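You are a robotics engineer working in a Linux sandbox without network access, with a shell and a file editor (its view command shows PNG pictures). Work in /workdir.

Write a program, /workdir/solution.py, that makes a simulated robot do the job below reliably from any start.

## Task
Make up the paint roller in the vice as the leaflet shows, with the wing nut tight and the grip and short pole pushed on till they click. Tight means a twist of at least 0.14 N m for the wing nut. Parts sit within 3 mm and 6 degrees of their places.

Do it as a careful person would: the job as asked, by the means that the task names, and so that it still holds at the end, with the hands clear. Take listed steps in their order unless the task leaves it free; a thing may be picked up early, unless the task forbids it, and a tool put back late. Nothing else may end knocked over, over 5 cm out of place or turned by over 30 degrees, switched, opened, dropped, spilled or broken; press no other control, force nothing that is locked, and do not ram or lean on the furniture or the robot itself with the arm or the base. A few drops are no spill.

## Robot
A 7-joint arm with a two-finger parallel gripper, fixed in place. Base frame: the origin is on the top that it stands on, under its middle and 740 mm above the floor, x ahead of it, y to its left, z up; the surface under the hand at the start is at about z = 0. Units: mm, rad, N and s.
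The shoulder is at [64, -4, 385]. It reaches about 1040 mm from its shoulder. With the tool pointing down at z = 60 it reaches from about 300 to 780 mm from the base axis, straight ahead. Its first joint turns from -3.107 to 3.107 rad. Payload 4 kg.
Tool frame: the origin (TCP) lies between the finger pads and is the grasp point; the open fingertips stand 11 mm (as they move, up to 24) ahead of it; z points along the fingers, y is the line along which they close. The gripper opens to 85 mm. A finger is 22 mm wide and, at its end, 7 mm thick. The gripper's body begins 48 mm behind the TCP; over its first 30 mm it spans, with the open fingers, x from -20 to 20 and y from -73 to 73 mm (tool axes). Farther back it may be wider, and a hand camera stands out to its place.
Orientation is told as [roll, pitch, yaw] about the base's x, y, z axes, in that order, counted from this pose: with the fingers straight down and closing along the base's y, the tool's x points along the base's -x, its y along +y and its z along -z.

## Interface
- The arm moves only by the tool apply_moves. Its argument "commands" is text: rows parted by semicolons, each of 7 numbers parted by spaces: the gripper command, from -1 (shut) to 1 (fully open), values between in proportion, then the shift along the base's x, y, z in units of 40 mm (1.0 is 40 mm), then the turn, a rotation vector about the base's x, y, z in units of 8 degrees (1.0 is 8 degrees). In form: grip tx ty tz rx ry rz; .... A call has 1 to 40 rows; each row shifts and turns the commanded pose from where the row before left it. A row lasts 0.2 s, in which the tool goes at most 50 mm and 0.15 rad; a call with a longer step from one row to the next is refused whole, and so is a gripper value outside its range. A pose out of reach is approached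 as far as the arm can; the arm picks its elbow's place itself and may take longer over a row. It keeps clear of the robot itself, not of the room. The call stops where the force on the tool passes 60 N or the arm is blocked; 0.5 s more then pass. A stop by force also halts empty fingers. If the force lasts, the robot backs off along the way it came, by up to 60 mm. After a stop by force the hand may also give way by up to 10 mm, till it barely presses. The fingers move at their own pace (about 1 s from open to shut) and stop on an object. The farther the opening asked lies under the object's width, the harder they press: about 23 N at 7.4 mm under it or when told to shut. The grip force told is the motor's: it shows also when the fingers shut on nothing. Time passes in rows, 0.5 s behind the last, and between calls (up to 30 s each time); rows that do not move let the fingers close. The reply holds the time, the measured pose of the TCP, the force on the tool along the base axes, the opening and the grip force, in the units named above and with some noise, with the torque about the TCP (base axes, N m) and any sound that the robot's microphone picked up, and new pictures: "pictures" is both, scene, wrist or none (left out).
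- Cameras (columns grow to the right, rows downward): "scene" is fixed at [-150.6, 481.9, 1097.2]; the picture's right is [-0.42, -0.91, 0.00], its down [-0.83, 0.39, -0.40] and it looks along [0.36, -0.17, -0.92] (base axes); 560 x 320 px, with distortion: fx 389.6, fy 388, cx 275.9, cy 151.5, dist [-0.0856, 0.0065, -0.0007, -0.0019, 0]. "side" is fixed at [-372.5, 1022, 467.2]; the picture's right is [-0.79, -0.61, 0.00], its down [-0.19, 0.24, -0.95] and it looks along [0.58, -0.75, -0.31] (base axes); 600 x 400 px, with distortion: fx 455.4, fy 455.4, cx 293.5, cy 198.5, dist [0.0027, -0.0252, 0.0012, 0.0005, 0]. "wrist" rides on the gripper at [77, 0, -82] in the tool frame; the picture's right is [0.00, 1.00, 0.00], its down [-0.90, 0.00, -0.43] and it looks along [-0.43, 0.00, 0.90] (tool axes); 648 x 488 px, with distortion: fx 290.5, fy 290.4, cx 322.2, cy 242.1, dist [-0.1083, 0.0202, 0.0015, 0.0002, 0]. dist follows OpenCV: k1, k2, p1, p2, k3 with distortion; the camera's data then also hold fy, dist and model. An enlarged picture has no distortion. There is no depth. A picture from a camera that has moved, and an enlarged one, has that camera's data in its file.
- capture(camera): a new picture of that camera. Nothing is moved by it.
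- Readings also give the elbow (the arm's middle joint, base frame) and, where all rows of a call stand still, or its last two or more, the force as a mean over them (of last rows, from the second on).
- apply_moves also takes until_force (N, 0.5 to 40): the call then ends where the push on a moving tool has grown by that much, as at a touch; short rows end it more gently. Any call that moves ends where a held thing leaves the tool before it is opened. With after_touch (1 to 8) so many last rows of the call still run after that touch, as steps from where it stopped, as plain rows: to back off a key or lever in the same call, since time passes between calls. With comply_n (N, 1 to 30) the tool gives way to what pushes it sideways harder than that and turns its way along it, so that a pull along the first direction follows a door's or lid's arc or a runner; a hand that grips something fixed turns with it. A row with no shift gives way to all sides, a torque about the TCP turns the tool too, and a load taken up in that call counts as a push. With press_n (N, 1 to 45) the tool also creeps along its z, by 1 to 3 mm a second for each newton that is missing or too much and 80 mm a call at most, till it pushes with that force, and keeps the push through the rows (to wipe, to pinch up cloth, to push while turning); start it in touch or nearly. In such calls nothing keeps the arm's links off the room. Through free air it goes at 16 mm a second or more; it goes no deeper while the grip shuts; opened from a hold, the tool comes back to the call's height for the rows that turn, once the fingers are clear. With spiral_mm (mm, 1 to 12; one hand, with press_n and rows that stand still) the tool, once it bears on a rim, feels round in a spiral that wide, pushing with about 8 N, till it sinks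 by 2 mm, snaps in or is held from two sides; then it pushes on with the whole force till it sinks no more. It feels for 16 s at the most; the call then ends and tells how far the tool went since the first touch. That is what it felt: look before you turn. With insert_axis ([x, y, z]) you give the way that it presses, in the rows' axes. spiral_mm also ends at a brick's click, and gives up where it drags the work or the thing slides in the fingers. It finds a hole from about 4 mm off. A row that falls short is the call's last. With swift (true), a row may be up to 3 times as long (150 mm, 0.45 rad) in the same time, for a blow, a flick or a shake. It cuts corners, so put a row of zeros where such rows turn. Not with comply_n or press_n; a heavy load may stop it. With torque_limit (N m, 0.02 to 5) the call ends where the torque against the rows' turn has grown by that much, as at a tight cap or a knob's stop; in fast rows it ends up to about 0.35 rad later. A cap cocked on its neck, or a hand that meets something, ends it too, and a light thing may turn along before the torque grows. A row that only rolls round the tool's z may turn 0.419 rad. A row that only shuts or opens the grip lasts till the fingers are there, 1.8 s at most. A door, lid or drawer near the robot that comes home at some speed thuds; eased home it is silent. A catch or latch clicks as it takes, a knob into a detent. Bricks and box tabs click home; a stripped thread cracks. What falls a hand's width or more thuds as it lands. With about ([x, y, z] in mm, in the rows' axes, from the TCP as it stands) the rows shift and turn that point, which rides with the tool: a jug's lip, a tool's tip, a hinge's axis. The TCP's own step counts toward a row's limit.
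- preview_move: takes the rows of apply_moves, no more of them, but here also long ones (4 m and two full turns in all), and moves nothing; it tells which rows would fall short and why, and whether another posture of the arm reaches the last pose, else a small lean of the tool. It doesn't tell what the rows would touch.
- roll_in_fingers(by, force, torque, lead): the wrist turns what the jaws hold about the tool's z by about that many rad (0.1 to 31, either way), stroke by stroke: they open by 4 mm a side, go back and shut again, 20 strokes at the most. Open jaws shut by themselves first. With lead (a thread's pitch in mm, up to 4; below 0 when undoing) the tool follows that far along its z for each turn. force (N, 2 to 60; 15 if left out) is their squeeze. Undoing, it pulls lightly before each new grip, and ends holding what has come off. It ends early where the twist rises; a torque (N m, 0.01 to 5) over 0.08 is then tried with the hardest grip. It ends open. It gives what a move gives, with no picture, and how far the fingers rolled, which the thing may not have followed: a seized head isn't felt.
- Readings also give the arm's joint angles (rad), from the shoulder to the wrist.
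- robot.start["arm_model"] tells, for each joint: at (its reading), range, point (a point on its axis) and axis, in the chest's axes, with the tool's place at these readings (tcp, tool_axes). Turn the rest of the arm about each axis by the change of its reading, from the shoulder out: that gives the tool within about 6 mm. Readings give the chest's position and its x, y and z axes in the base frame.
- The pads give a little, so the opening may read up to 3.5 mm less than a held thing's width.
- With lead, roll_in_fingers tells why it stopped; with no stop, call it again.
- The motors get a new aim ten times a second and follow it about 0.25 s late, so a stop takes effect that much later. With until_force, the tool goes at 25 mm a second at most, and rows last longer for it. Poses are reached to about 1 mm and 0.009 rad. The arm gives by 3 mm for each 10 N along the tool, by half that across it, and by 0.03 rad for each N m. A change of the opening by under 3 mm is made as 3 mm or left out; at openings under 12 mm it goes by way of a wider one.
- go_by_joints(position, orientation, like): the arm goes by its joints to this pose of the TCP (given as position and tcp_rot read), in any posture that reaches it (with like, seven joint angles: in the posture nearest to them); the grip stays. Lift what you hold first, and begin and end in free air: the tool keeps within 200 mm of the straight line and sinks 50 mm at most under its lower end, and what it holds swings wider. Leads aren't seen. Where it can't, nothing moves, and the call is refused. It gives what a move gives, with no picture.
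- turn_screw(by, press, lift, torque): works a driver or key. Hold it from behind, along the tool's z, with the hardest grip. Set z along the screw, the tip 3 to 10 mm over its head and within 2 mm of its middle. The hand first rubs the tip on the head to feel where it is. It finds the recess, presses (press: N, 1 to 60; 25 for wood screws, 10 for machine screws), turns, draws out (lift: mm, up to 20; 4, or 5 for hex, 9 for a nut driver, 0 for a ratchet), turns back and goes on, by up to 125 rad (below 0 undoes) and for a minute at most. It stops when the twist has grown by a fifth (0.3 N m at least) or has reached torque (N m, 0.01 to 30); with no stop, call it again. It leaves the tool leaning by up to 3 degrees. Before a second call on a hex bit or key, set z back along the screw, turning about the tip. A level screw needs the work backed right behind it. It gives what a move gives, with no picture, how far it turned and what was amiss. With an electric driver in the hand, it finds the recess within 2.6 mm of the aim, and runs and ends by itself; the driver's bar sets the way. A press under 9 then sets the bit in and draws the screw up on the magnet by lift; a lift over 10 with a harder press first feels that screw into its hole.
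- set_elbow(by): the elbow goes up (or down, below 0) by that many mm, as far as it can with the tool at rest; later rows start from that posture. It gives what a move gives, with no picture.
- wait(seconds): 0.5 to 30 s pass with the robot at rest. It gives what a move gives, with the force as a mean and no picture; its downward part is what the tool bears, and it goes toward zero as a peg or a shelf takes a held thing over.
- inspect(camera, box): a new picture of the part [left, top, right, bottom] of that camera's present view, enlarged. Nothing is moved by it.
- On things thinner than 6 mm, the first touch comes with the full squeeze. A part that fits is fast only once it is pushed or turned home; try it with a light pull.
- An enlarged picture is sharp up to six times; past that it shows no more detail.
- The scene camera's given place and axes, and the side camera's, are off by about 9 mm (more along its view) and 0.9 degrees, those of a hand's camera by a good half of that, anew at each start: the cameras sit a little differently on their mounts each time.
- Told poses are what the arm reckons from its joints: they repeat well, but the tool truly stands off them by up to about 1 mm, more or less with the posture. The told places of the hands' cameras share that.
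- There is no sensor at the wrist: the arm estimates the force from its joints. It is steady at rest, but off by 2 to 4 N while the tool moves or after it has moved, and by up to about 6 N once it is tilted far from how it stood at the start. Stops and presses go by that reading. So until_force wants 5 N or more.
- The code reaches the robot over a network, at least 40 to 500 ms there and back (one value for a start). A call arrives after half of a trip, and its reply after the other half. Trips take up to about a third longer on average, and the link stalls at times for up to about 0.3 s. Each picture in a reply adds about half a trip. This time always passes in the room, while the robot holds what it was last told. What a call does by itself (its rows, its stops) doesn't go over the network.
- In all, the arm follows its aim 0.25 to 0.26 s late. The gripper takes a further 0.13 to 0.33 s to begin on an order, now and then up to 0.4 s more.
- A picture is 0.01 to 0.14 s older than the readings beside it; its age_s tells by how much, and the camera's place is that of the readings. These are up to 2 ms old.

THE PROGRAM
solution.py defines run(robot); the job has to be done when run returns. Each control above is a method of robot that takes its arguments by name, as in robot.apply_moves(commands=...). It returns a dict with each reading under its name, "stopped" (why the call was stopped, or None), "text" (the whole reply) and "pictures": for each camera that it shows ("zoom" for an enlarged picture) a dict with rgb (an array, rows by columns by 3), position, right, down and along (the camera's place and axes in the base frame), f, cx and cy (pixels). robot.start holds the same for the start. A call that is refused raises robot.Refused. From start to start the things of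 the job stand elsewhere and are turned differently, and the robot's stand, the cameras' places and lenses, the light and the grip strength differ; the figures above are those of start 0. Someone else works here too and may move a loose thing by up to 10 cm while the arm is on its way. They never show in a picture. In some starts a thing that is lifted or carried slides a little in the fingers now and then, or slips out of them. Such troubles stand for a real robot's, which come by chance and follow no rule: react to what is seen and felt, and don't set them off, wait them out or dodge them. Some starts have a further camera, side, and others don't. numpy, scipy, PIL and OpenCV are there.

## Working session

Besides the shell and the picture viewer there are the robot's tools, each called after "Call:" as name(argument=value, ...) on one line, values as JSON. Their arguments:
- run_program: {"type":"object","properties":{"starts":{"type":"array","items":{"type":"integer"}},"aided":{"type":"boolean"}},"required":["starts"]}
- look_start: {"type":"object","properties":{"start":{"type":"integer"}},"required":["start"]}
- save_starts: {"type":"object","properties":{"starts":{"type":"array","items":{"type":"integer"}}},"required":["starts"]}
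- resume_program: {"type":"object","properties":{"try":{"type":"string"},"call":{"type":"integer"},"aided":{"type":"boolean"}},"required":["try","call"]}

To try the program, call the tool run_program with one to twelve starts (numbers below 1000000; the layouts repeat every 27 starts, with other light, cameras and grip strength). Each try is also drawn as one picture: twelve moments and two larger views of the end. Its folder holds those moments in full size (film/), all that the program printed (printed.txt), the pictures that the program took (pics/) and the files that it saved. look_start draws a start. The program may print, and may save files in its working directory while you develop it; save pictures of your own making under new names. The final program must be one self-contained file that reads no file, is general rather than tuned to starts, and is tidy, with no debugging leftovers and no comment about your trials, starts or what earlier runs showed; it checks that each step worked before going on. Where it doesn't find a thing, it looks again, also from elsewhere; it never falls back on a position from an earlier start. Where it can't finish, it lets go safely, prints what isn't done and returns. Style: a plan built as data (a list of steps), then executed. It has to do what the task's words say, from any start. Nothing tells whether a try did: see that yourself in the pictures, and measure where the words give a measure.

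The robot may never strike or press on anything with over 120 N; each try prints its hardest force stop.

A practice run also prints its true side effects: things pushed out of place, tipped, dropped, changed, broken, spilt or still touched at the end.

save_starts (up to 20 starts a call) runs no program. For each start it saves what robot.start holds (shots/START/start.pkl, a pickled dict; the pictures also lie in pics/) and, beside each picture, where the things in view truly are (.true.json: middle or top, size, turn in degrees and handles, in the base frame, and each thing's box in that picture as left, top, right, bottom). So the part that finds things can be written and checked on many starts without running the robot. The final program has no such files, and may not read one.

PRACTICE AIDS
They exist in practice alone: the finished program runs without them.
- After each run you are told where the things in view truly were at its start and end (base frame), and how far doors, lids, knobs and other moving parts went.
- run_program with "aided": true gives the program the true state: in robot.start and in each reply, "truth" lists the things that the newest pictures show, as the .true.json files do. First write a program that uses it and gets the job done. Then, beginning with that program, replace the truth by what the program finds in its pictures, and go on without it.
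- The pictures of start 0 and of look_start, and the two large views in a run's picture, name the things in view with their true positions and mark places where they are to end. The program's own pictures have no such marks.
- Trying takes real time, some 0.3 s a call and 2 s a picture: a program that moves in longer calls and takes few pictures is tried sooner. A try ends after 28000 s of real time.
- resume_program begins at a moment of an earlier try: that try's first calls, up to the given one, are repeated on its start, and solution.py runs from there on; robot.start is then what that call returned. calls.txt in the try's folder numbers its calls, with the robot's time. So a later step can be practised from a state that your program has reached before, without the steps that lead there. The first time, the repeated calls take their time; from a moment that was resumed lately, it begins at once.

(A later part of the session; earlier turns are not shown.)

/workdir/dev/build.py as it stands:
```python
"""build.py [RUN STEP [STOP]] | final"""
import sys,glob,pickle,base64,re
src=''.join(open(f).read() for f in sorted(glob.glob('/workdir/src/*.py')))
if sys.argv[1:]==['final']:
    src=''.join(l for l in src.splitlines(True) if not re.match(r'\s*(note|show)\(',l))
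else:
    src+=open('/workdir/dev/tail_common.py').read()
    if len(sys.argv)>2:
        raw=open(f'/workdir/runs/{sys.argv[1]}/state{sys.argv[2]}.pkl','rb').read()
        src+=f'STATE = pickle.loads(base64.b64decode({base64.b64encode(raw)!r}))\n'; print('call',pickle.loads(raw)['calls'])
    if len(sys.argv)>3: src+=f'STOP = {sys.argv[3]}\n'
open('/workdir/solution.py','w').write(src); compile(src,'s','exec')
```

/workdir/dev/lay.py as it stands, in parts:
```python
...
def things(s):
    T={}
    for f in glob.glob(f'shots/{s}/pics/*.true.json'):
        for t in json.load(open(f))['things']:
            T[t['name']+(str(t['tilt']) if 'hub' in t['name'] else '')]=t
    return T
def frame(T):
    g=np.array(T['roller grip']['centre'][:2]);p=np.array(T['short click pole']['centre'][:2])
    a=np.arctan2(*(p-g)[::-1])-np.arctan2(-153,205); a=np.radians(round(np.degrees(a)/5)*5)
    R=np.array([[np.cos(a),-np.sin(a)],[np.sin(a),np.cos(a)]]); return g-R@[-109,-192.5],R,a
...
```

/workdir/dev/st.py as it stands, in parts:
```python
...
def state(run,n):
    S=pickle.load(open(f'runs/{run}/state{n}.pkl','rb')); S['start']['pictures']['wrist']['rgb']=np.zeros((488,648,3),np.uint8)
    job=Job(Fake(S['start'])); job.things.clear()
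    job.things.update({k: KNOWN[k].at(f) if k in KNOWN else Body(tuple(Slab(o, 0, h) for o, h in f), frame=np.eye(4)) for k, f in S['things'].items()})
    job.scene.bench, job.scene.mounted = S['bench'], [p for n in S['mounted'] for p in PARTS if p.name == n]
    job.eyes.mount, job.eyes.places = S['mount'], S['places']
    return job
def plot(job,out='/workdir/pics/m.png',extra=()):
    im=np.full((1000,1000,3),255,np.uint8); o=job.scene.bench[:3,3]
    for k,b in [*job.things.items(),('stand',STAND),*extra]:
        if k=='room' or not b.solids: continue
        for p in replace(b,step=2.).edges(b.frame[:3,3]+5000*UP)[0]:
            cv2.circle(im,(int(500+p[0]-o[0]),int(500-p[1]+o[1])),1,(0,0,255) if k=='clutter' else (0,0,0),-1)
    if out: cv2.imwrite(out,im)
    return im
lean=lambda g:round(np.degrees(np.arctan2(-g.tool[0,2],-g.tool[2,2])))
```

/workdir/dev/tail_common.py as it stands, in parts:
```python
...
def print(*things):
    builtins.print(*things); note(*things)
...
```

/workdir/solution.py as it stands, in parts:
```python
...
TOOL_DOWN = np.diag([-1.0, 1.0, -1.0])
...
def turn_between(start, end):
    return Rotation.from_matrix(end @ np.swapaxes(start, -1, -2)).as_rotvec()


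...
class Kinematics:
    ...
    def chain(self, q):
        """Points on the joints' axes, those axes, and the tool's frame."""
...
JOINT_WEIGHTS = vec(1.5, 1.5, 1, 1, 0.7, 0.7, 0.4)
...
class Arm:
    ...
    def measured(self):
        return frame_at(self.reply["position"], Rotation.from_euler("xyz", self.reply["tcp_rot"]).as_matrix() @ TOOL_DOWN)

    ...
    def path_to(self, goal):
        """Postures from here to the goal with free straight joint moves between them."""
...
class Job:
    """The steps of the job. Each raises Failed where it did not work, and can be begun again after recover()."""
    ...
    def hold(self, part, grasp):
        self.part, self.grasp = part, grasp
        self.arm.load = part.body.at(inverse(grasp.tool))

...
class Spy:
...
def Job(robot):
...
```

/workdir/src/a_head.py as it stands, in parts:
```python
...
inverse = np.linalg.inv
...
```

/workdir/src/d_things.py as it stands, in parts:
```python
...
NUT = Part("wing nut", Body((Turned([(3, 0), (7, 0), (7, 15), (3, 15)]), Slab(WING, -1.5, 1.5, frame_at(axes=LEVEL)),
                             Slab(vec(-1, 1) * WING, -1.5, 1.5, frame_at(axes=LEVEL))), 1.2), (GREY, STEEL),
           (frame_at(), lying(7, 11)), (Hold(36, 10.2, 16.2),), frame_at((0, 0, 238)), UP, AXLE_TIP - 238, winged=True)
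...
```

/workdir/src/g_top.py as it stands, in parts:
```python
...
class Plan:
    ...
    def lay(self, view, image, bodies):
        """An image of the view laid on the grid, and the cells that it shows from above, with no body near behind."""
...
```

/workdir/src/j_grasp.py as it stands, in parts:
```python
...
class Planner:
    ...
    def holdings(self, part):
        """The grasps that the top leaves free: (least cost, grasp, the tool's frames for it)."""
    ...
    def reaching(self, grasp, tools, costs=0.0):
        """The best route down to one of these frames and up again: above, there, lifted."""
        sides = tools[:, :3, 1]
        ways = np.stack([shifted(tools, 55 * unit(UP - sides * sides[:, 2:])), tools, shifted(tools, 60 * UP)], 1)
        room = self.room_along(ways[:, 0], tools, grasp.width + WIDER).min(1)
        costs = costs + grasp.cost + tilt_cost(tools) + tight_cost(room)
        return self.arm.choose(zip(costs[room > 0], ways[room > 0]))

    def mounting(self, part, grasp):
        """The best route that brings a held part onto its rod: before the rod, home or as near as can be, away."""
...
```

```bash
cd /workdir && cat dev/shw.py dev/st.py dev/opt.py dev/t23.py; python3 dev/shw.py 022_start3 640 28 29 32; sed -n '/==== step 3/,$p' runs/022_start4/log.txt | grep -E "thread|take|bring|Trouble|nip|snap|seat|in hand" | cut -c1-170
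```

```text
import sys,cv2,numpy as np
run=sys.argv[1]; w=int(sys.argv[2]); ims=[]
for k in sys.argv[3:]:
    i=cv2.imread(f'/workdir/runs/{run}/show{int(k):03d}.jpg') if k[0]!='p' else cv2.resize(cv2.imread(__import__('glob').glob(f'/workdir/runs/{run}/pics/{int(k[1:]):03d}_*.png')[0]),(648,488))
    for j in range(0,i.shape[1],648):
        t=cv2.resize(i[:,j:j+648],(w,w*3//4),interpolation=cv2.INTER_AREA); cv2.putText(t,k,(4,20),0,0.7,(255,255,0),2); ims.append(t)
n=min(len(ims),1950//w)
while len(ims)%n: ims.append(ims[0]*0)
cv2.imwrite('/workdir/pics/m.png',np.vstack([np.hstack(ims[i:i+n]) for i in range(0,len(ims),n)]))
exec(open('dev/opt.py').read())
def note(*a): print(*a)
def show(*a): pass
class Fake:
    def __init__(s,st): s.start=st
KNOWN = dict(vice=VICE, wire=WIRE, room=ROOM, leaflet=LEAFLET, **{p.name: p.body for p in PARTS}, **{p.name + ' cradles': cradles_at(p.cradles) for p in PARTS if p.cradles})
def state(run,n):
    S=pickle.load(open(f'runs/{run}/state{n}.pkl','rb')); S['start']['pictures']['wrist']['rgb']=np.zeros((488,648,3),np.uint8)
    job=Job(Fake(S['start'])); job.things.clear()
    job.things.update({k: KNOWN[k].at(f) if k in KNOWN else Body(tuple(Slab(o, 0, h) for o, h in f), frame=np.eye(4)) for k, f in S['things'].items()})
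    job.scene.bench, job.scene.mounted = S['bench'], [p for n in S['mounted'] for p in PARTS if p.name == n]
    job.eyes.mount, job.eyes.places = S['mount'], S['places']
    return job
def plot(job,out='/workdir/pics/m.png',extra=()):
    im=np.full((1000,1000,3),255,np.uint8); o=job.scene.bench[:3,3]
    for k,b in [*job.things.items(),('stand',STAND),*extra]:
        if k=='room' or not b.solids: continue
        for p in replace(b,step=2.).edges(b.frame[:3,3]+5000*UP)[0]:
            cv2.circle(im,(int(500+p[0]-o[0]),int(500-p[1]+o[1])),1,(0,0,255) if k=='clutter' else (0,0,0),-1)
    if out: cv2.imwrite(out,im)
    return im
lean=lambda g:round(np.degrees(np.arctan2(-g.tool[0,2],-g.tool[2,2])))
exec(open('dev/lib.py').read())
def loadshow(f):
    d=pickle.load(open(f,'rb')); V=[]
    for v in d['views']:
        T=v['frame']; K=v['lens']
        V.append(View(dict(rgb=v['rgb'],position=T[:3,3],right=T[:3,0],down=T[:3,1],along=T[:3,2],f=K[0,0],fy=K[1,1],cx=K[0,2]+.5,cy=K[1,2]+.5,dist=v['dist']),hand=v['hand']))
    return d['name'],V,d['frame']
def sets(word,least,pat='runs/020_*/show*.pkl'):
    out=[]
    for f in sorted(glob.glob(pat)):
        n=pickle.load(open(f,'rb'))['name']
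        if any(word in x for x in n if isinstance(x,str)) and [x for x in n if isinstance(x,float)][-1]>least: out.append(loadshow(f)[1:])
    return out
def tune(make,p,S,steps=(.5,.25,.12),loose=(1,1,1,.01,.01,.01),reach=(1.5,1,.7)):
    p=np.array(p,float); F=[f for _,f in S]
    def ev(p):
        r=[fit(make(p).at(f),V,loose,reach) for (V,_),f in zip(S,F)]
        return np.mean([s for _,s in r]),[b.frame for b,_ in r]
    best,F=ev(p); print('start',best)
    for st in steps:
        for rep in range(2):
            for i in range(len(p)):
                for sg in (1,-1):
                    q=p.copy(); q[i]+=sg*st; r,G=ev(q)
                    if r>best+1e-3: p,best=q,r; break
            best,F=ev(p)
        print(p.round(2).tolist(),round(best,3),flush=True)
    print([make(p).at(f).middle.round(1).tolist() for f in F])
    return p,F
exec(open('dev/lib.py').read())
sys.path.insert(0,'dev'); import lay
class Fake:
    def __init__(s,st): s.start=st
def make(s):
    T=lay.things(s); st=pickle.load(open(f'shots/{s}/start.pkl','rb')); o,R,a=lay.frame(T)
    sc=Scene(Fake(st)); del sc.things['unknown']; sc.set_bench(frame_at((*o,0),turn(a*UP)))
    ly=(R.T@(np.array(T['leaflet']['centre'][:2])-o)) if 'leaflet' in T else (245,-160)
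    sc.things['leaflet']=LEAFLET.at(sc.bench@frame_at((ly[0]-97,ly[1],0)))
    for p,n in ((SPACER,'spacer bush'),(LOWER_HUB,'roller hub0'),(UPPER_HUB,'roller hub180'),(SLEEVE,'fleece sleeve')):
        sc.things[p.name]=p.body.at(shifted(p.rests[0],vec(*T[n]['centre'][:2],0)))
    t=T['wing nut']; sc.things['wing nut']=NUT.body.at(frame_at((*t['centre'][:2],0),turn(np.radians(t['yaw'])*UP))@NUT.rests[1])
    for p,n,m in ((GRIP,'roller grip',62.5),(POLE,'short click pole',180)):
        f=frame_at((*T[n]['centre'][:2],0),turn(a*UP))@lying(30,m); sc.things[p.name]=p.body.at(f); sc.things[p.name+' cradles']=cradles_at(p.cradles).at(f)
    sc.things['clutter']=Body((box((-130,130),(300,520),(0,70)),),frame=sc.bench) if s!=9 else Body((box((-130,130),(345,520),(0,70)),),frame=sc.bench)
    return sc
if __name__=='__main__':
  for s in map(int,sys.argv[1:]):
    sc=make(s); P=Planner(sc); print('start',s)
    for part in (SPACER,LOWER_HUB,SLEEVE,UPPER_HUB,NUT,GRIP,POLE):
        t0=time.time(); r=P.fetching(part,6)
        if r is None: print('  ',part.name,'NONE')
        else:
            g,t=r; m=P.mounting(part,g) or t; inv=inverse(g.tool); ang=lambda f:(int(np.degrees(np.arccos(np.clip(-f[2,2],-1,1)))),int(np.degrees(np.arcsin(f[2,1]))),int(np.degrees(bearing(f[:3,0]))))
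            short=(m.way[1]@inv-sc.bench@part.seat)[:3,3]
            print(f'   {part.name:10s} lean {np.degrees(np.arctan2(-g.tool[0,2],-g.tool[2,2])):.0f} w {g.width} org {inv[:3,3].round(1)} c {g.cost:.1f} take {t.cost:.1f} {ang(t.way[1])} mount {m.cost:.1f} {ang(m.way[1])} short {length(short):.0f}  {time.time()-t0:.1f}s',flush=True)
        sc.things[part.name]=part.body.at(sc.bench@part.seat); sc.mounted.append(part)
[301s c138] take spacer [[-0.64 -0.   -0.77] [11.21 -0.   25.83]] 2.69
[314s c154] bring 2.43 [361.27  78.03  86.89]
[321s c159] in hand spacer [-0.09  0.01 -0.23] [ 0.03 -0.11 -0.03] [-0.02  0.09  0.  ] 0.64 0.78
[336s c165] thread [0. 0. 0.] -1.23
[345s c175] seat spacer [-1.02 -0.09  0.68] [ 0. -0.  1.] 0.89 [0.89, 0.27, 0.22, 0.21]
[349s c175] take lower hub [[-0.64 -0.   -0.77] [15.96 -0.   31.15]] 2.57
[362s c189] bring 2.06 [361.27  78.02  88.68]
[368s c194] in hand lower hub [-0.95  0.09 -0.43] [ 0.33 -0.1  -0.27] [0.04 0.13 0.  ] 0.71 0.86
[386s c198] thread [0. 0. 0.] -1.68
[395s c208] seat lower hub [ 0.75  0.   -0.09] [-0. -0.  1.] 0.87 [0.87, 0.41, 0.3, 0.25]
[396s c208] take sleeve [[ -0.   -0.   -1. ] [ -0.   -0.  141.6]] 0.97
[411s c225] bring 0.22 [361.27  78.03  73.01]
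[417s c229] in hand sleeve [-0.58  0.11  0.61] [ 0.26  0.41 -0.  ] [ 0.12 -0.03  0.  ] 0.64 0.57
[436s c236] thread [0. 0. 0.] -0.31
[444s c245] seat sleeve [ 1.14 -0.75 -0.71] [-0.    0.01  1.  ] 0.57 [0.57, 0.35, 0.3, 0.29]
[445s c245] take upper hub [[ 0.34 -0.    0.94] [ 6.63 -0.   15.24]] 3.04
[460s c261] bring 0.43 [361.25  77.98 231.01]
[466s c265] in hand upper hub [-1.57 -0.04  0.56] [-0.08  0.94  0.03] [ 0.04 -0.07 -0.  ] 0.78 0.81
[474s c269] thread [0. 0. 0.] 0.32
[482s c278] seat upper hub [ 1.17 -0.27  0.82] [-0.   -0.01 -1.  ] 0.92 [0.92, 0.46, 0.24, 0.24]
[484s c278] take wing nut [[-0.98  0.   -0.17] [13.    0.   22.79]] 2.0
[496s c293] bring 2.31 [361.25  77.98 238.01]
[503s c298] in hand wing nut [0.14 0.02 1.05] [-0.95 -0.64  4.09] [ 0.23  0.06 -0.  ] 0.61 0.66
[507s c302] thread [0. 0. 0.] 1.43
[518s c313] seat wing nut [-1.59 -0.61  1.44] [-0.  0.  1.] 0.69 [0.32, 0.36, 0.34, 0.33, 0.24, 0.27, 0.29, 0.31, 0.32, 0.4, 0.49, 0.4]
[737s c424] nip 0.37 13.3
[738s c425] nip 0.68 13.6
[748s c435] seat wing nut [-1.25 -0.61 -4.97] [-0.  0.  1.] 0.7 [0.51, 0.5, 0.49, 0.47, 0.44, 0.41, 0.4, 0.46, 0.69, 0.7, 0.69, 0.48]
[750s c435] take grip [[  1.    -0.    -0.  ] [-51.    -0.    10.72]] 0.73
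[761s c448] bring 0.13 [438.32   0.91 147.99]
[764s c452] in hand grip [ 0.21  0.06 -1.04] [0.01 0.4  0.12] [-0.21 -0.21 -0.  ] 0.66 0.68
[771s c456] thread [0. 0. 0.] 0.74
[775s c462]     apply_moves  snap [473.4, -35.2, 159.0] [9.8, -12.4, -0.8]
[781s c469] seat grip [-0.35  1.51 -0.52] [ 0.71 -0.71  0.  ] 0.8 [0.8, 0.49, 0.34, 0.32]
[782s c469] take pole [[   1.     -0.     -0.  ] [-180.     -0.     10.86]] 0.75
[792s c483] bring 0.1 [501.59 -62.39 147.98]
[796s c487] in hand pole [ 0.09 -0.08  0.19] [-0.01 -0.59  0.08] [0. 0. 0.] 0.0 0.68
[802s c491]     apply_moves stopped in row 31: the force on the tool changed by as much as was ask snap [627.3, -188.4, 158.8] [-2.4, -1.1, -2.3]
[802s c491] thread [0. 0. 0.] -1.73
[807s c498] seat pole [ 0.02 -0.05  0.76] [ 0.71 -0.71 -0.  ] 0.67 [0.67, 0.47, 0.44, 0.39]
```

View /workdir/pics/m.png

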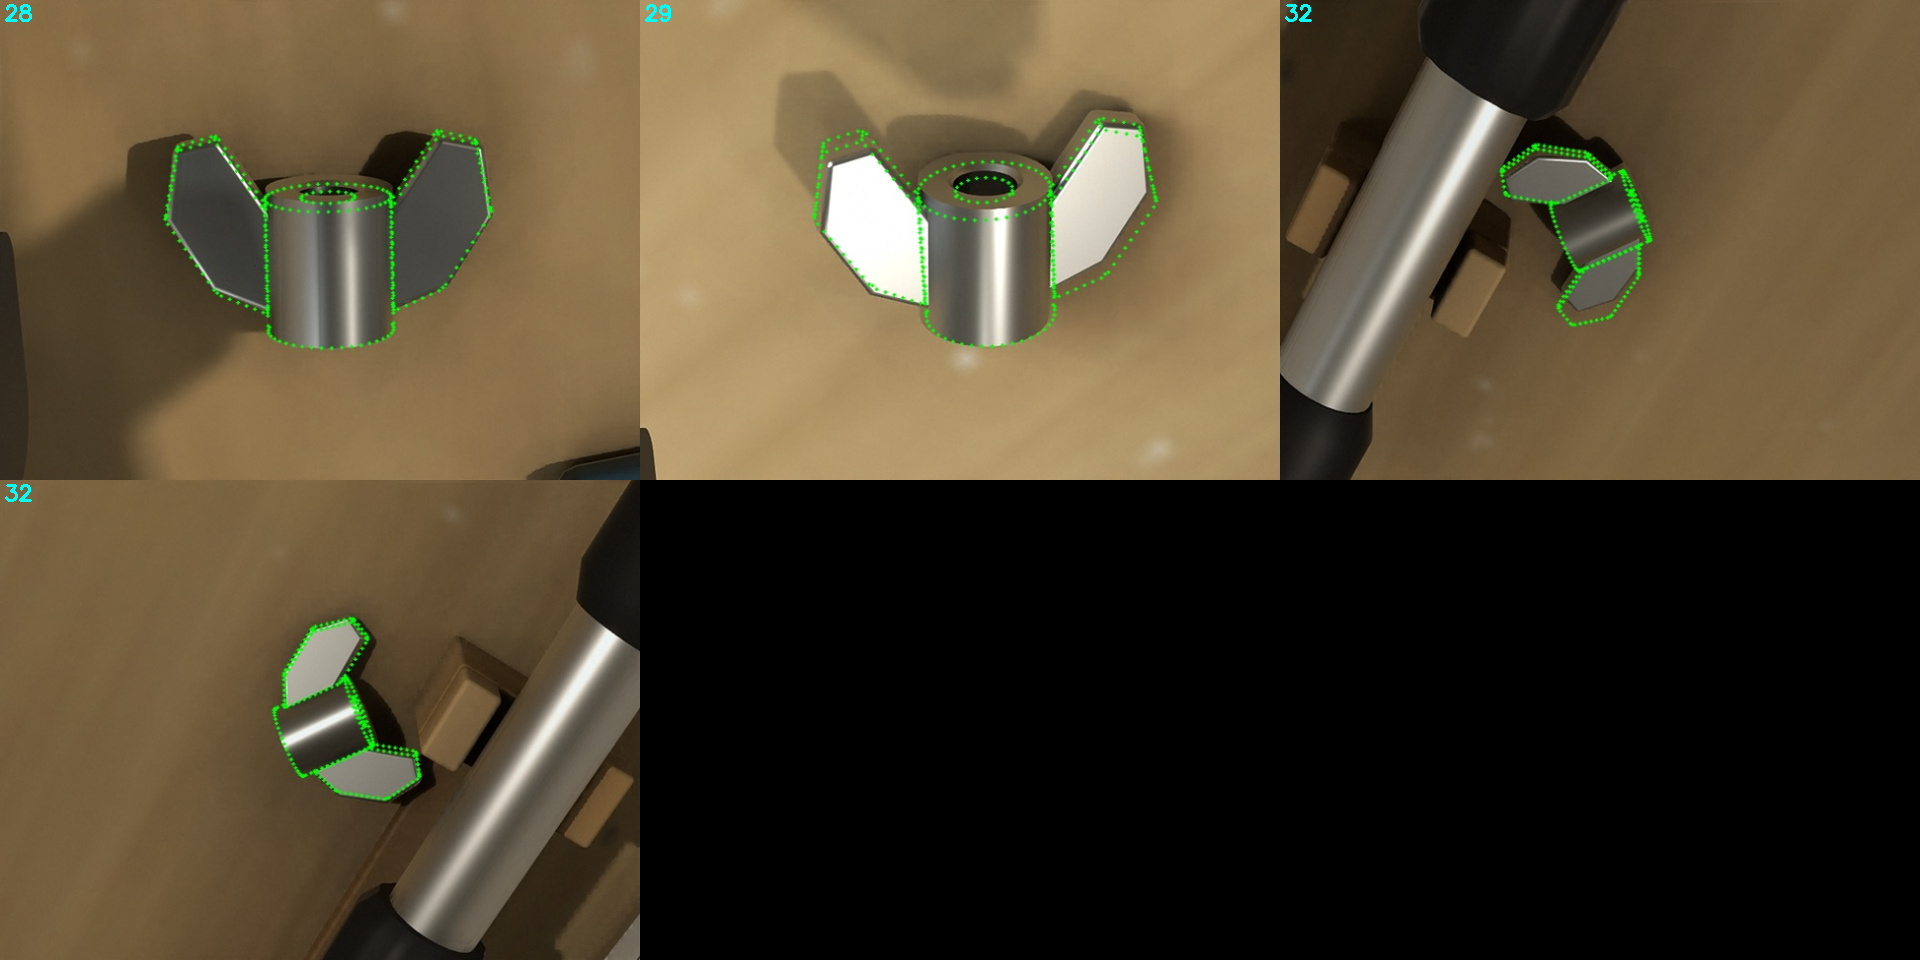

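```bash
cd /workdir && cat > dev/t30.py <<'EOF'
exec(open('dev/st.py').read())
job=state('022_start3',7); P=job.planner; arm=job.arm
for floor,g,tools in sorted(P.holdings(NUT),key=lambda h:h[0]):
    t=P.reaching(g,tools); m=P.mounting(NUT,g)
    print(lean(g), inverse(g.tool)[:3,2].round(2), inverse(g.tool)[:3,3].round(1), round(g.cost,2), round(floor,2), t and round(t.cost,2), m and round(m.cost,2), m and m.posture.round(2))
plot(job)
EOF
python3 dev/t30.py
```

```text
45 [ 1. -0. -0.] [-13.2  -0.   18.5] 1.49 1.49 None 2.69 [ 0.5   1.04  0.    2.04  1.33 -1.56 -0.06]
-135 [-1. -0.  0.] [13.2 -0.  18.5] 1.49 1.49 None 2.54 [ 0.5   1.04  0.    2.04 -1.81  1.56 -0.05]
180 [ 0.98 -0.    0.17] [-13.   -0.   18.2] 1.53 1.56 None 3.33 [ 0.29  1.23 -0.29  1.97  1.44 -1.48  0.08]
-180 [-0.98  0.    0.17] [13.   0.  18.2] 1.53 1.56 None None None
0 [-0.98  0.   -0.17] [13.   0.  22.8] 1.53 1.56 None 2.14 [ 0.49  0.95  0.    1.79 -1.47  1.42 -0.41]
0 [ 0.98 -0.   -0.17] [-13.   -0.   22.8] 1.53 1.56 None 2.19 [ 0.49  0.95  0.    1.79 -1.47  1.42  2.73]
180 [ 0.94 -0.    0.34] [-16.4  -0.   16. ] 1.69 1.82 4.01 4.28 [ 0.34  1.36 -0.27  1.88  1.45 -1.67  0.13]
-180 [-0.94  0.    0.34] [16.4  0.  16. ] 1.69 1.82 3.53 None None
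0 [ 0.94 -0.   -0.34] [-8.4  0.  25. ] 1.69 1.82 None 1.68 [ 0.51  0.84  0.    1.8  -1.39  1.27  2.61]
0 [-0.94 -0.   -0.34] [ 8.4  0.  25. ] 1.69 1.82 None 1.79 [ 0.51  0.84  0.    1.8  -1.39  1.27 -0.53]
0 [-0.87 -0.   -0.5 ] [ 5.4  0.  27.1] 1.82 2.09 None 1.89 [ 0.57  0.85  0.    1.49 -1.05  1.35 -0.8 ]
180 [ 0.87 -0.    0.5 ] [-17.4  -0.   13.9] 1.82 2.09 3.54 None None
0 [ 0.87 -0.   -0.5 ] [-5.4  0.  27.1] 1.82 2.09 None 1.75 [ 0.57  0.85  0.    1.49 -1.05  1.35  2.34]
-180 [-0.87 -0.    0.5 ] [17.4 -0.  13.9] 1.82 2.09 3.0 None None
0 [ 0.77  0.   -0.64] [-4.1 -0.  29. ] 1.88 2.35 None 1.01 [ 0.63  0.77  0.    1.49 -0.93  1.25  2.2 ]
0 [-0.77 -0.   -0.64] [ 4.1  0.  29. ] 1.88 2.35 None 1.16 [ 0.63  0.77  0.    1.49 -0.93  1.25 -0.94]
0 [-0.64 -0.   -0.77] [ 0.5 -0.  28.6] 1.9 2.62 None 0.92 [ 0.73  0.82  0.    1.23 -0.67  1.4  -1.03]
0 [-0.5  -0.   -0.87] [-1.4 -0.  28.9] 1.82 2.82 None 0.73 [ 0.8   0.75  0.    1.24 -0.52  1.32 -1.15]
```

View /workdir/pics/m.png

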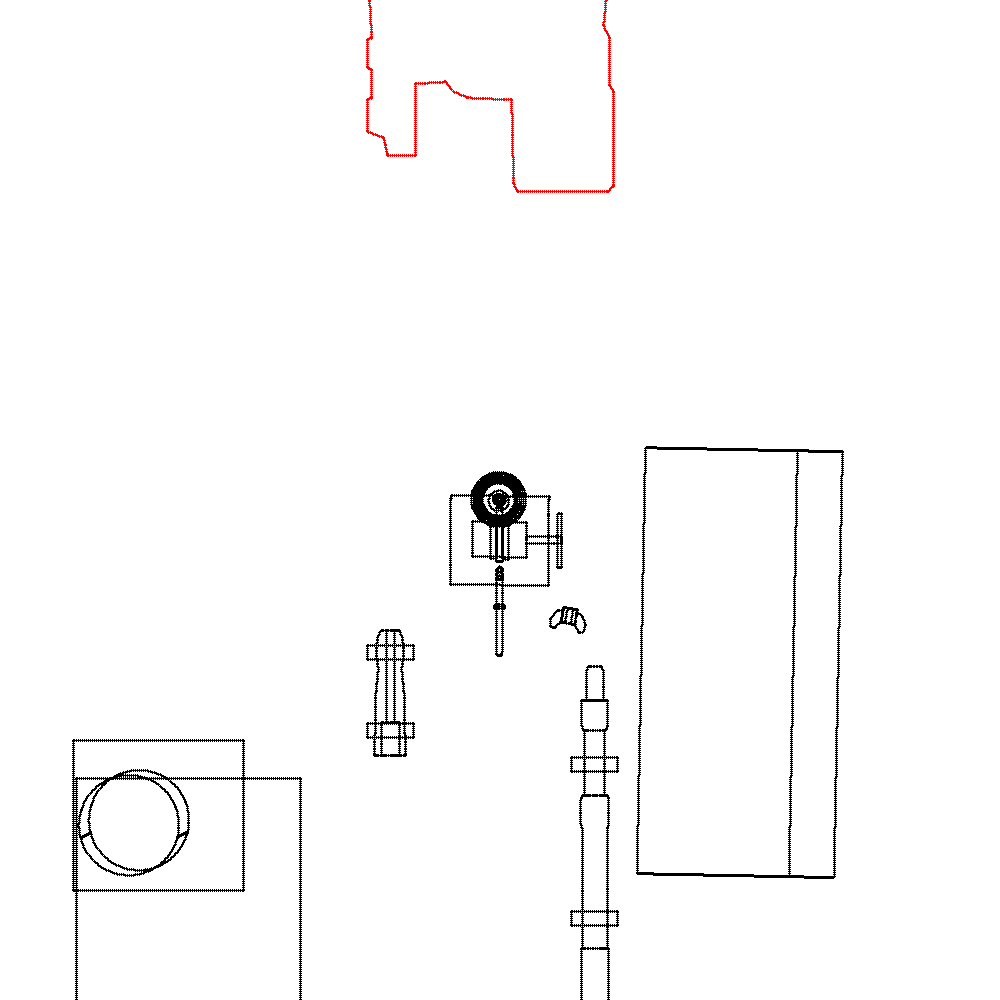

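```bash
cd /workdir && python3 dev/build.py 022_start3 7 && cat >> solution.py <<'EOF'

def run(robot):
    job = Job(Spy(robot)); arm = job.arm; P = job.planner; R = arm.robot
    arm.aim = arm.measured; arm.opening = 0
    g = [g for f, g, t in P.holdings(NUT) if abs(inverse(g.tool)[0, 2] - 0.94) < 0.01 and abs(inverse(g.tool)[2, 2] - 0.34) < 0.01][0]
    del job.things[NUT.name]; job.hold(NUT, g)
    route = P.mounting(NUT, g); print('now', arm.joints, arm.measured[:3, 3], 'goal', route.posture, route.way[0][:3, 3], arm.width)
    path = arm.path_to(route.posture); print(path)
    for start, end in zip(path, path[1:]):
        for q in np.linspace(start, end, 2 + int(np.abs((end - start) * JOINT_WEIGHTS).max() / 0.15))[1:]:
            aim = arm.kinematics.chain(q[None])[2][0]
            angles = Rotation.from_matrix(aim[:3, :3] @ TOOL_DOWN).as_euler("xyz")
            try:
                r = R.go_by_joints(position=aim[:3, 3].tolist(), orientation=angles.tolist(), like=q.tolist())
                print('ok', q, np.array(r['joint angles']) - q, aim[:3, 3], r['elbow'], r['grip_width'])
                arm.reply = r
            except robot.Refused as e:
                print('refused', q, aim[:3, 3], angles, e)
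                sh, tw = aim[:3, 3] - arm.measured[:3, 3], turn_between(arm.measured[:3, :3], aim[:3, :3])
                print(R.preview_move(commands=" ".join(f"{v:.4f}" for v in (-1, *sh / 40, *np.degrees(tw) / 8)))['text'])
EOF
```

```text
call 299
```

Call:
resume_program(try="runs/022_start3", call=316, aided=true)

```text
start 3: the program ran to its end; ended at 862 s after 6 calls; force stops 0; side effects: rl nut is still touched; picture: runs/023_start3/film.png
truly, at the start (base frame, mm): spacer bush middle [172.0, 530.0, 5.0], turned -102.0 degrees; roller hub middle [170.0, 655.0, 14.0], turned 159.0 degrees; fleece sleeve middle [376.0, 538.0, 75.0], turned 19.0 degrees; roller hub middle [388.0, 711.0, 14.0], turned 94.0 degrees; wing nut middle [379.0, 381.0, 7.0], turned -11.0 degrees; roller grip middle [201.0, 308.0, 30.0], turned -177.0 degrees; short click pole middle [406.0, 155.0, 30.0], turned -180.0 degrees; leaflet middle [549.0, 339.0, 133.0], turned -91.0 degrees
truly, at the end (base frame, mm): spacer bush middle [310.0, 500.0, 60.0], turned 158.0 degrees; roller hub middle [310.0, 501.0, 79.0], turned -2.0 degrees; fleece sleeve middle [310.0, 501.0, 148.0], turned -91.0 degrees; roller hub middle [310.0, 501.0, 217.0], turned 159.0 degrees; wing nut middle [311.0, 502.0, 281.0], turned -165.0 degrees; roller grip middle [201.0, 308.0, 30.0], turned -177.0 degrees; short click pole middle [406.0, 155.0, 30.0], turned -180.0 degrees; leaflet middle [549.0, 339.0, 133.0], turned -91.0 degrees; candle bulb middle [342.0, 817.0, 32.0], turned 90.0 degrees; candle bulb middle [398.0, 817.0, 32.0], turned 90.0 degrees
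truly, parts that move: right window turns from 0 (shut) to 40 (open) degrees: 0 at the start, 0 to 0 on the way, 0 at the end
now [ 0.44  1.   -0.44  1.66  0.94 -0.85 -0.58] [473.2 630.6 330.2] goal [ 0.34  1.36 -0.27  1.88  1.45 -1.67  0.13] [316.09 480.41 279.21] 36.0
[[ 0.44  1.   -0.44  1.66  0.94 -0.85 -0.58]
 [ 0.32  1.21 -0.3   1.97  1.41 -1.65  0.07]
 [ 0.34  1.36 -0.27  1.88  1.45 -1.67  0.13]]
ok [ 0.41  1.05 -0.4   1.74  1.06 -1.05 -0.42] [-0.01  0.   -0.02  0.    0.    0.01  0.01] [432.56 604.22 316.22] [397.9, 137.1, 595.1] 36.0
ok [ 0.38  1.1  -0.37  1.81  1.18 -1.25 -0.26] [-0.02  0.01 -0.03 -0.01  0.02  0.02  0.  ] [389.7  570.11 312.72] [414.1, 127.9, 573.1] 36.0
ok [ 0.35  1.16 -0.33  1.89  1.29 -1.45 -0.09] [-0.02  0.01 -0.03  0.    0.01  0.03  0.  ] [348.97 528.58 320.5 ] [427.0, 117.9, 552.9] 36.0
ok [ 0.32  1.21 -0.3   1.97  1.41 -1.65  0.07] [-0.03  0.01 -0.04 -0.    0.02  0.04  0.01] [316.09 480.41 339.21] [439.9, 108.1, 530.9] 36.0
ok [ 0.33  1.29 -0.28  1.92  1.43 -1.66  0.1 ] [-0.03  0.01 -0.04 -0.    0.02  0.04  0.  ] [317.3  480.92 309.6 ] [448.0, 112.9, 502.1] 36.0
ok [ 0.34  1.36 -0.27  1.88  1.45 -1.67  0.13] [-0.03  0.01 -0.05 -0.    0.02  0.05  0.01] [316.09 480.41 279.21] [454.9, 117.1, 470.0] 36.0
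```

```bash
cd /workdir && cat dev/lib.py dev/lay.py && ls shots && cat > dev/t31.py <<'EOF'
exec(open('dev/lib.py').read())
sys.path.insert(0,'dev'); import lay
for s in range(14):
    try: T=lay.things(s)
    except Exception as e: print(s,e); continue
    o,R,a=lay.frame(T)
    print(s, np.round(o), round(np.degrees(a)), {k[:12]:tuple((R.T@(np.array(t['centre'][:2])-o)).round().astype(int).tolist()) for k,t in T.items() if any(w in k for w in ('nut','spacer','hub','sleeve'))})
EOF
python3 dev/t31.py
```

```text
import sys,glob,json,pickle,time
src=''.join(open(f).read() for f in sorted(glob.glob('/workdir/src/*.py')))
exec(compile(src,'all','exec'))
np.set_printoptions(precision=2,suppress=True,linewidth=200)
def load(f):
    d=json.load(open(f[:-4]+'.json')); d['rgb']=cv2.imread(f)[:,:,::-1].copy(); return d
def overlay(v,bodies,others=(),s=1):
    im=cv2.resize(v.rgb[:,:,::-1].copy(),None,fx=s,fy=s,interpolation=cv2.INTER_CUBIC)
    for b in bodies:
        p,d=b.edges(v.eye); sh=v.shows(p,[b,*others])
        for u in (v.project(p[sh])+.5)*s-.5: cv2.circle(im,(int(u[0]*16),int(u[1]*16)),20,(0,255,0),-1,cv2.LINE_AA,4)
    return im
def sheet(ims,n,w,out='/workdir/pics/m.png'):
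    h=int(w*ims[0].shape[0]/ims[0].shape[1]); ims=[cv2.resize(i,(w,h),interpolation=cv2.INTER_AREA) for i in ims]
    while len(ims)%n: ims.append(ims[0]*0)
    cv2.imwrite(out,np.vstack([np.hstack(ims[i:i+n]) for i in range(0,len(ims),n)]))
def views_of(f):
    d=pickle.load(open(f,'rb')); out=[]
    for v in d['views']:
        T=v['told']; K=v['lens']
        out.append(View(dict(rgb=v['rgb'],position=T[:3,3],right=T[:3,0],down=T[:3,1],along=T[:3,2],f=K[0,0],fy=K[1,1],cx=K[0,2],cy=K[1,2],dist=v['dist']),hand=v['hand']))
    return d,out
SURV={int(f.split('start')[1].split('/')[0]):f for f in sorted(glob.glob('/workdir/runs/*/survey.pkl'))}
import json,glob,pickle,numpy as np
np.set_printoptions(precision=1,suppress=True,linewidth=200)
def things(s):
    T={}
    for f in glob.glob(f'shots/{s}/pics/*.true.json'):
        for t in json.load(open(f))['things']:
            T[t['name']+(str(t['tilt']) if 'hub' in t['name'] else '')]=t
    return T
def frame(T):
    g=np.array(T['roller grip']['centre'][:2]);p=np.array(T['short click pole']['centre'][:2])
    a=np.arctan2(*(p-g)[::-1])-np.arctan2(-153,205); a=np.radians(round(np.degrees(a)/5)*5)
    R=np.array([[np.cos(a),-np.sin(a)],[np.sin(a),np.cos(a)]]); return g-R@[-109,-192.5],R,a
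if __name__=='__main__':
  for s in range(14):
    T=things(s); d=pickle.load(open(f'shots/{s}/start.pkl','rb'))
    if 'roller grip' not in T or 'short click pole' not in T: print(s,'?',list(T), d['position']); continue
    o,R,a=frame(T)
    print(s,'axle',o,np.degrees(a),'j1',R.T@(np.array([60,0])-o),'tcp',d['position'],{k.split()[-1]:[int(x) for x in R.T@(np.array(t['centre'][:2])-o)]+([int(t['yaw']-np.degrees(a))] if k in('wing nut','roller grip','short click pole','leaflet') else []) for k,t in T.items()})
0
1
10
11
12
13
2
3
4
5
6
7
8
9
0 [260. 450.] 0 {'spacer bush': (-121, -76), 'roller hub0': (-143, 36), 'fleece sleev': (3, 52), 'roller hub18': (-114, 188), 'wing nut': (98, -72)}Traceback (most recent call last):
  File "/workdir/dev/t31.py", line 6, in <module>
    o,R,a=lay.frame(T)
          ~~~~~~~~~^^^
  File "/workdir/dev/lay.py", line 10, in frame
    g=np.array(T['roller grip']['centre'][:2]);p=np.array(T['short click pole']['centre'][:2])
               ~^^^^^^^^^^^^^^^
KeyError: 'roller grip'
```

```bash
cd /workdir && cat > dev/t31.py <<'EOF'
exec(open('dev/lib.py').read())
sys.path.insert(0,'dev'); import lay
for s in range(14):
    try: T=lay.things(s); o,R,a=lay.frame(T)
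    except Exception as e: print(s,e); continue
    print(s, np.round(o), round(np.degrees(a)), {k[-6:]:tuple((R.T@(np.array(t['centre'][:2])-o)).round().astype(int).tolist()) for k,t in T.items() if any(w in k for w in ('nut','spacer','hub','sleeve'))})
EOF
python3 dev/t31.py
```

```text
0 [260. 450.] 0 {'r bush': (-121, -76), 'r hub0': (-143, 36), 'sleeve': (3, 52), 'hub180': (-114, 188), 'ng nut': (98, -72)}
1 'roller grip'
2 [310. 500.] 0 {'r bush': (-242, -80), 'r hub0': (-118, 14), 'sleeve': (103, 106), 'hub180': (-96, 208), 'ng nut': (-37, 130)}
3 [310. 500.] 0 {'r bush': (-138, 30), 'r hub0': (-140, 154), 'sleeve': (66, 38), 'hub180': (78, 210), 'ng nut': (69, -120)}
4 [360.  77.] 45 {'r bush': (176, 95), 'r hub0': (-195, 59), 'sleeve': (64, 61), 'hub180': (-71, 171), 'ng nut': (97, -117)}
5 [310. 400.] 0 {'r bush': (41, 146), 'r hub0': (89, 78), 'sleeve': (-84, 58), 'hub180': (-12, 228), 'ng nut': (-12, 118)}
6 [210. 500.] 0 {'r bush': (-176, 6), 'r hub0': (-78, 188), 'sleeve': (146, 186), 'hub180': (-64, 106), 'ng nut': (-86, 36)}
7 [310. 400.] 0 {'r bush': (-125, -26), 'r hub0': (195, 234), 'sleeve': (96, 4), 'hub180': (94, 154), 'ng nut': (-6, 220)}
8 [310. 500.] 0 {'r bush': (154, 168), 'r hub0': (-75, 70), 'sleeve': (98, -100), 'hub180': (2, 146), 'ng nut': (-245, -22)}
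9 [310. 200.] 0 {'r bush': (130, 76), 'r hub0': (4, 96), 'sleeve': (96, -102), 'hub180': (-61, 178), 'ng nut': (-32, 300)}
10 [572. 134.] -45 {'r bush': (-84, -48), 'r hub0': (167, 88), 'sleeve': (-235, -16), 'hub180': (1, 89), 'ng nut': (-21, -166)}
11 'roller grip'
12 'roller grip'
13 [310. 400.] 0 {'r bush': (-82, 38), 'r hub0': (-98, -34), 'sleeve': (122, 240), 'hub180': (-39, 192), 'ng nut': (29, 124)}
```

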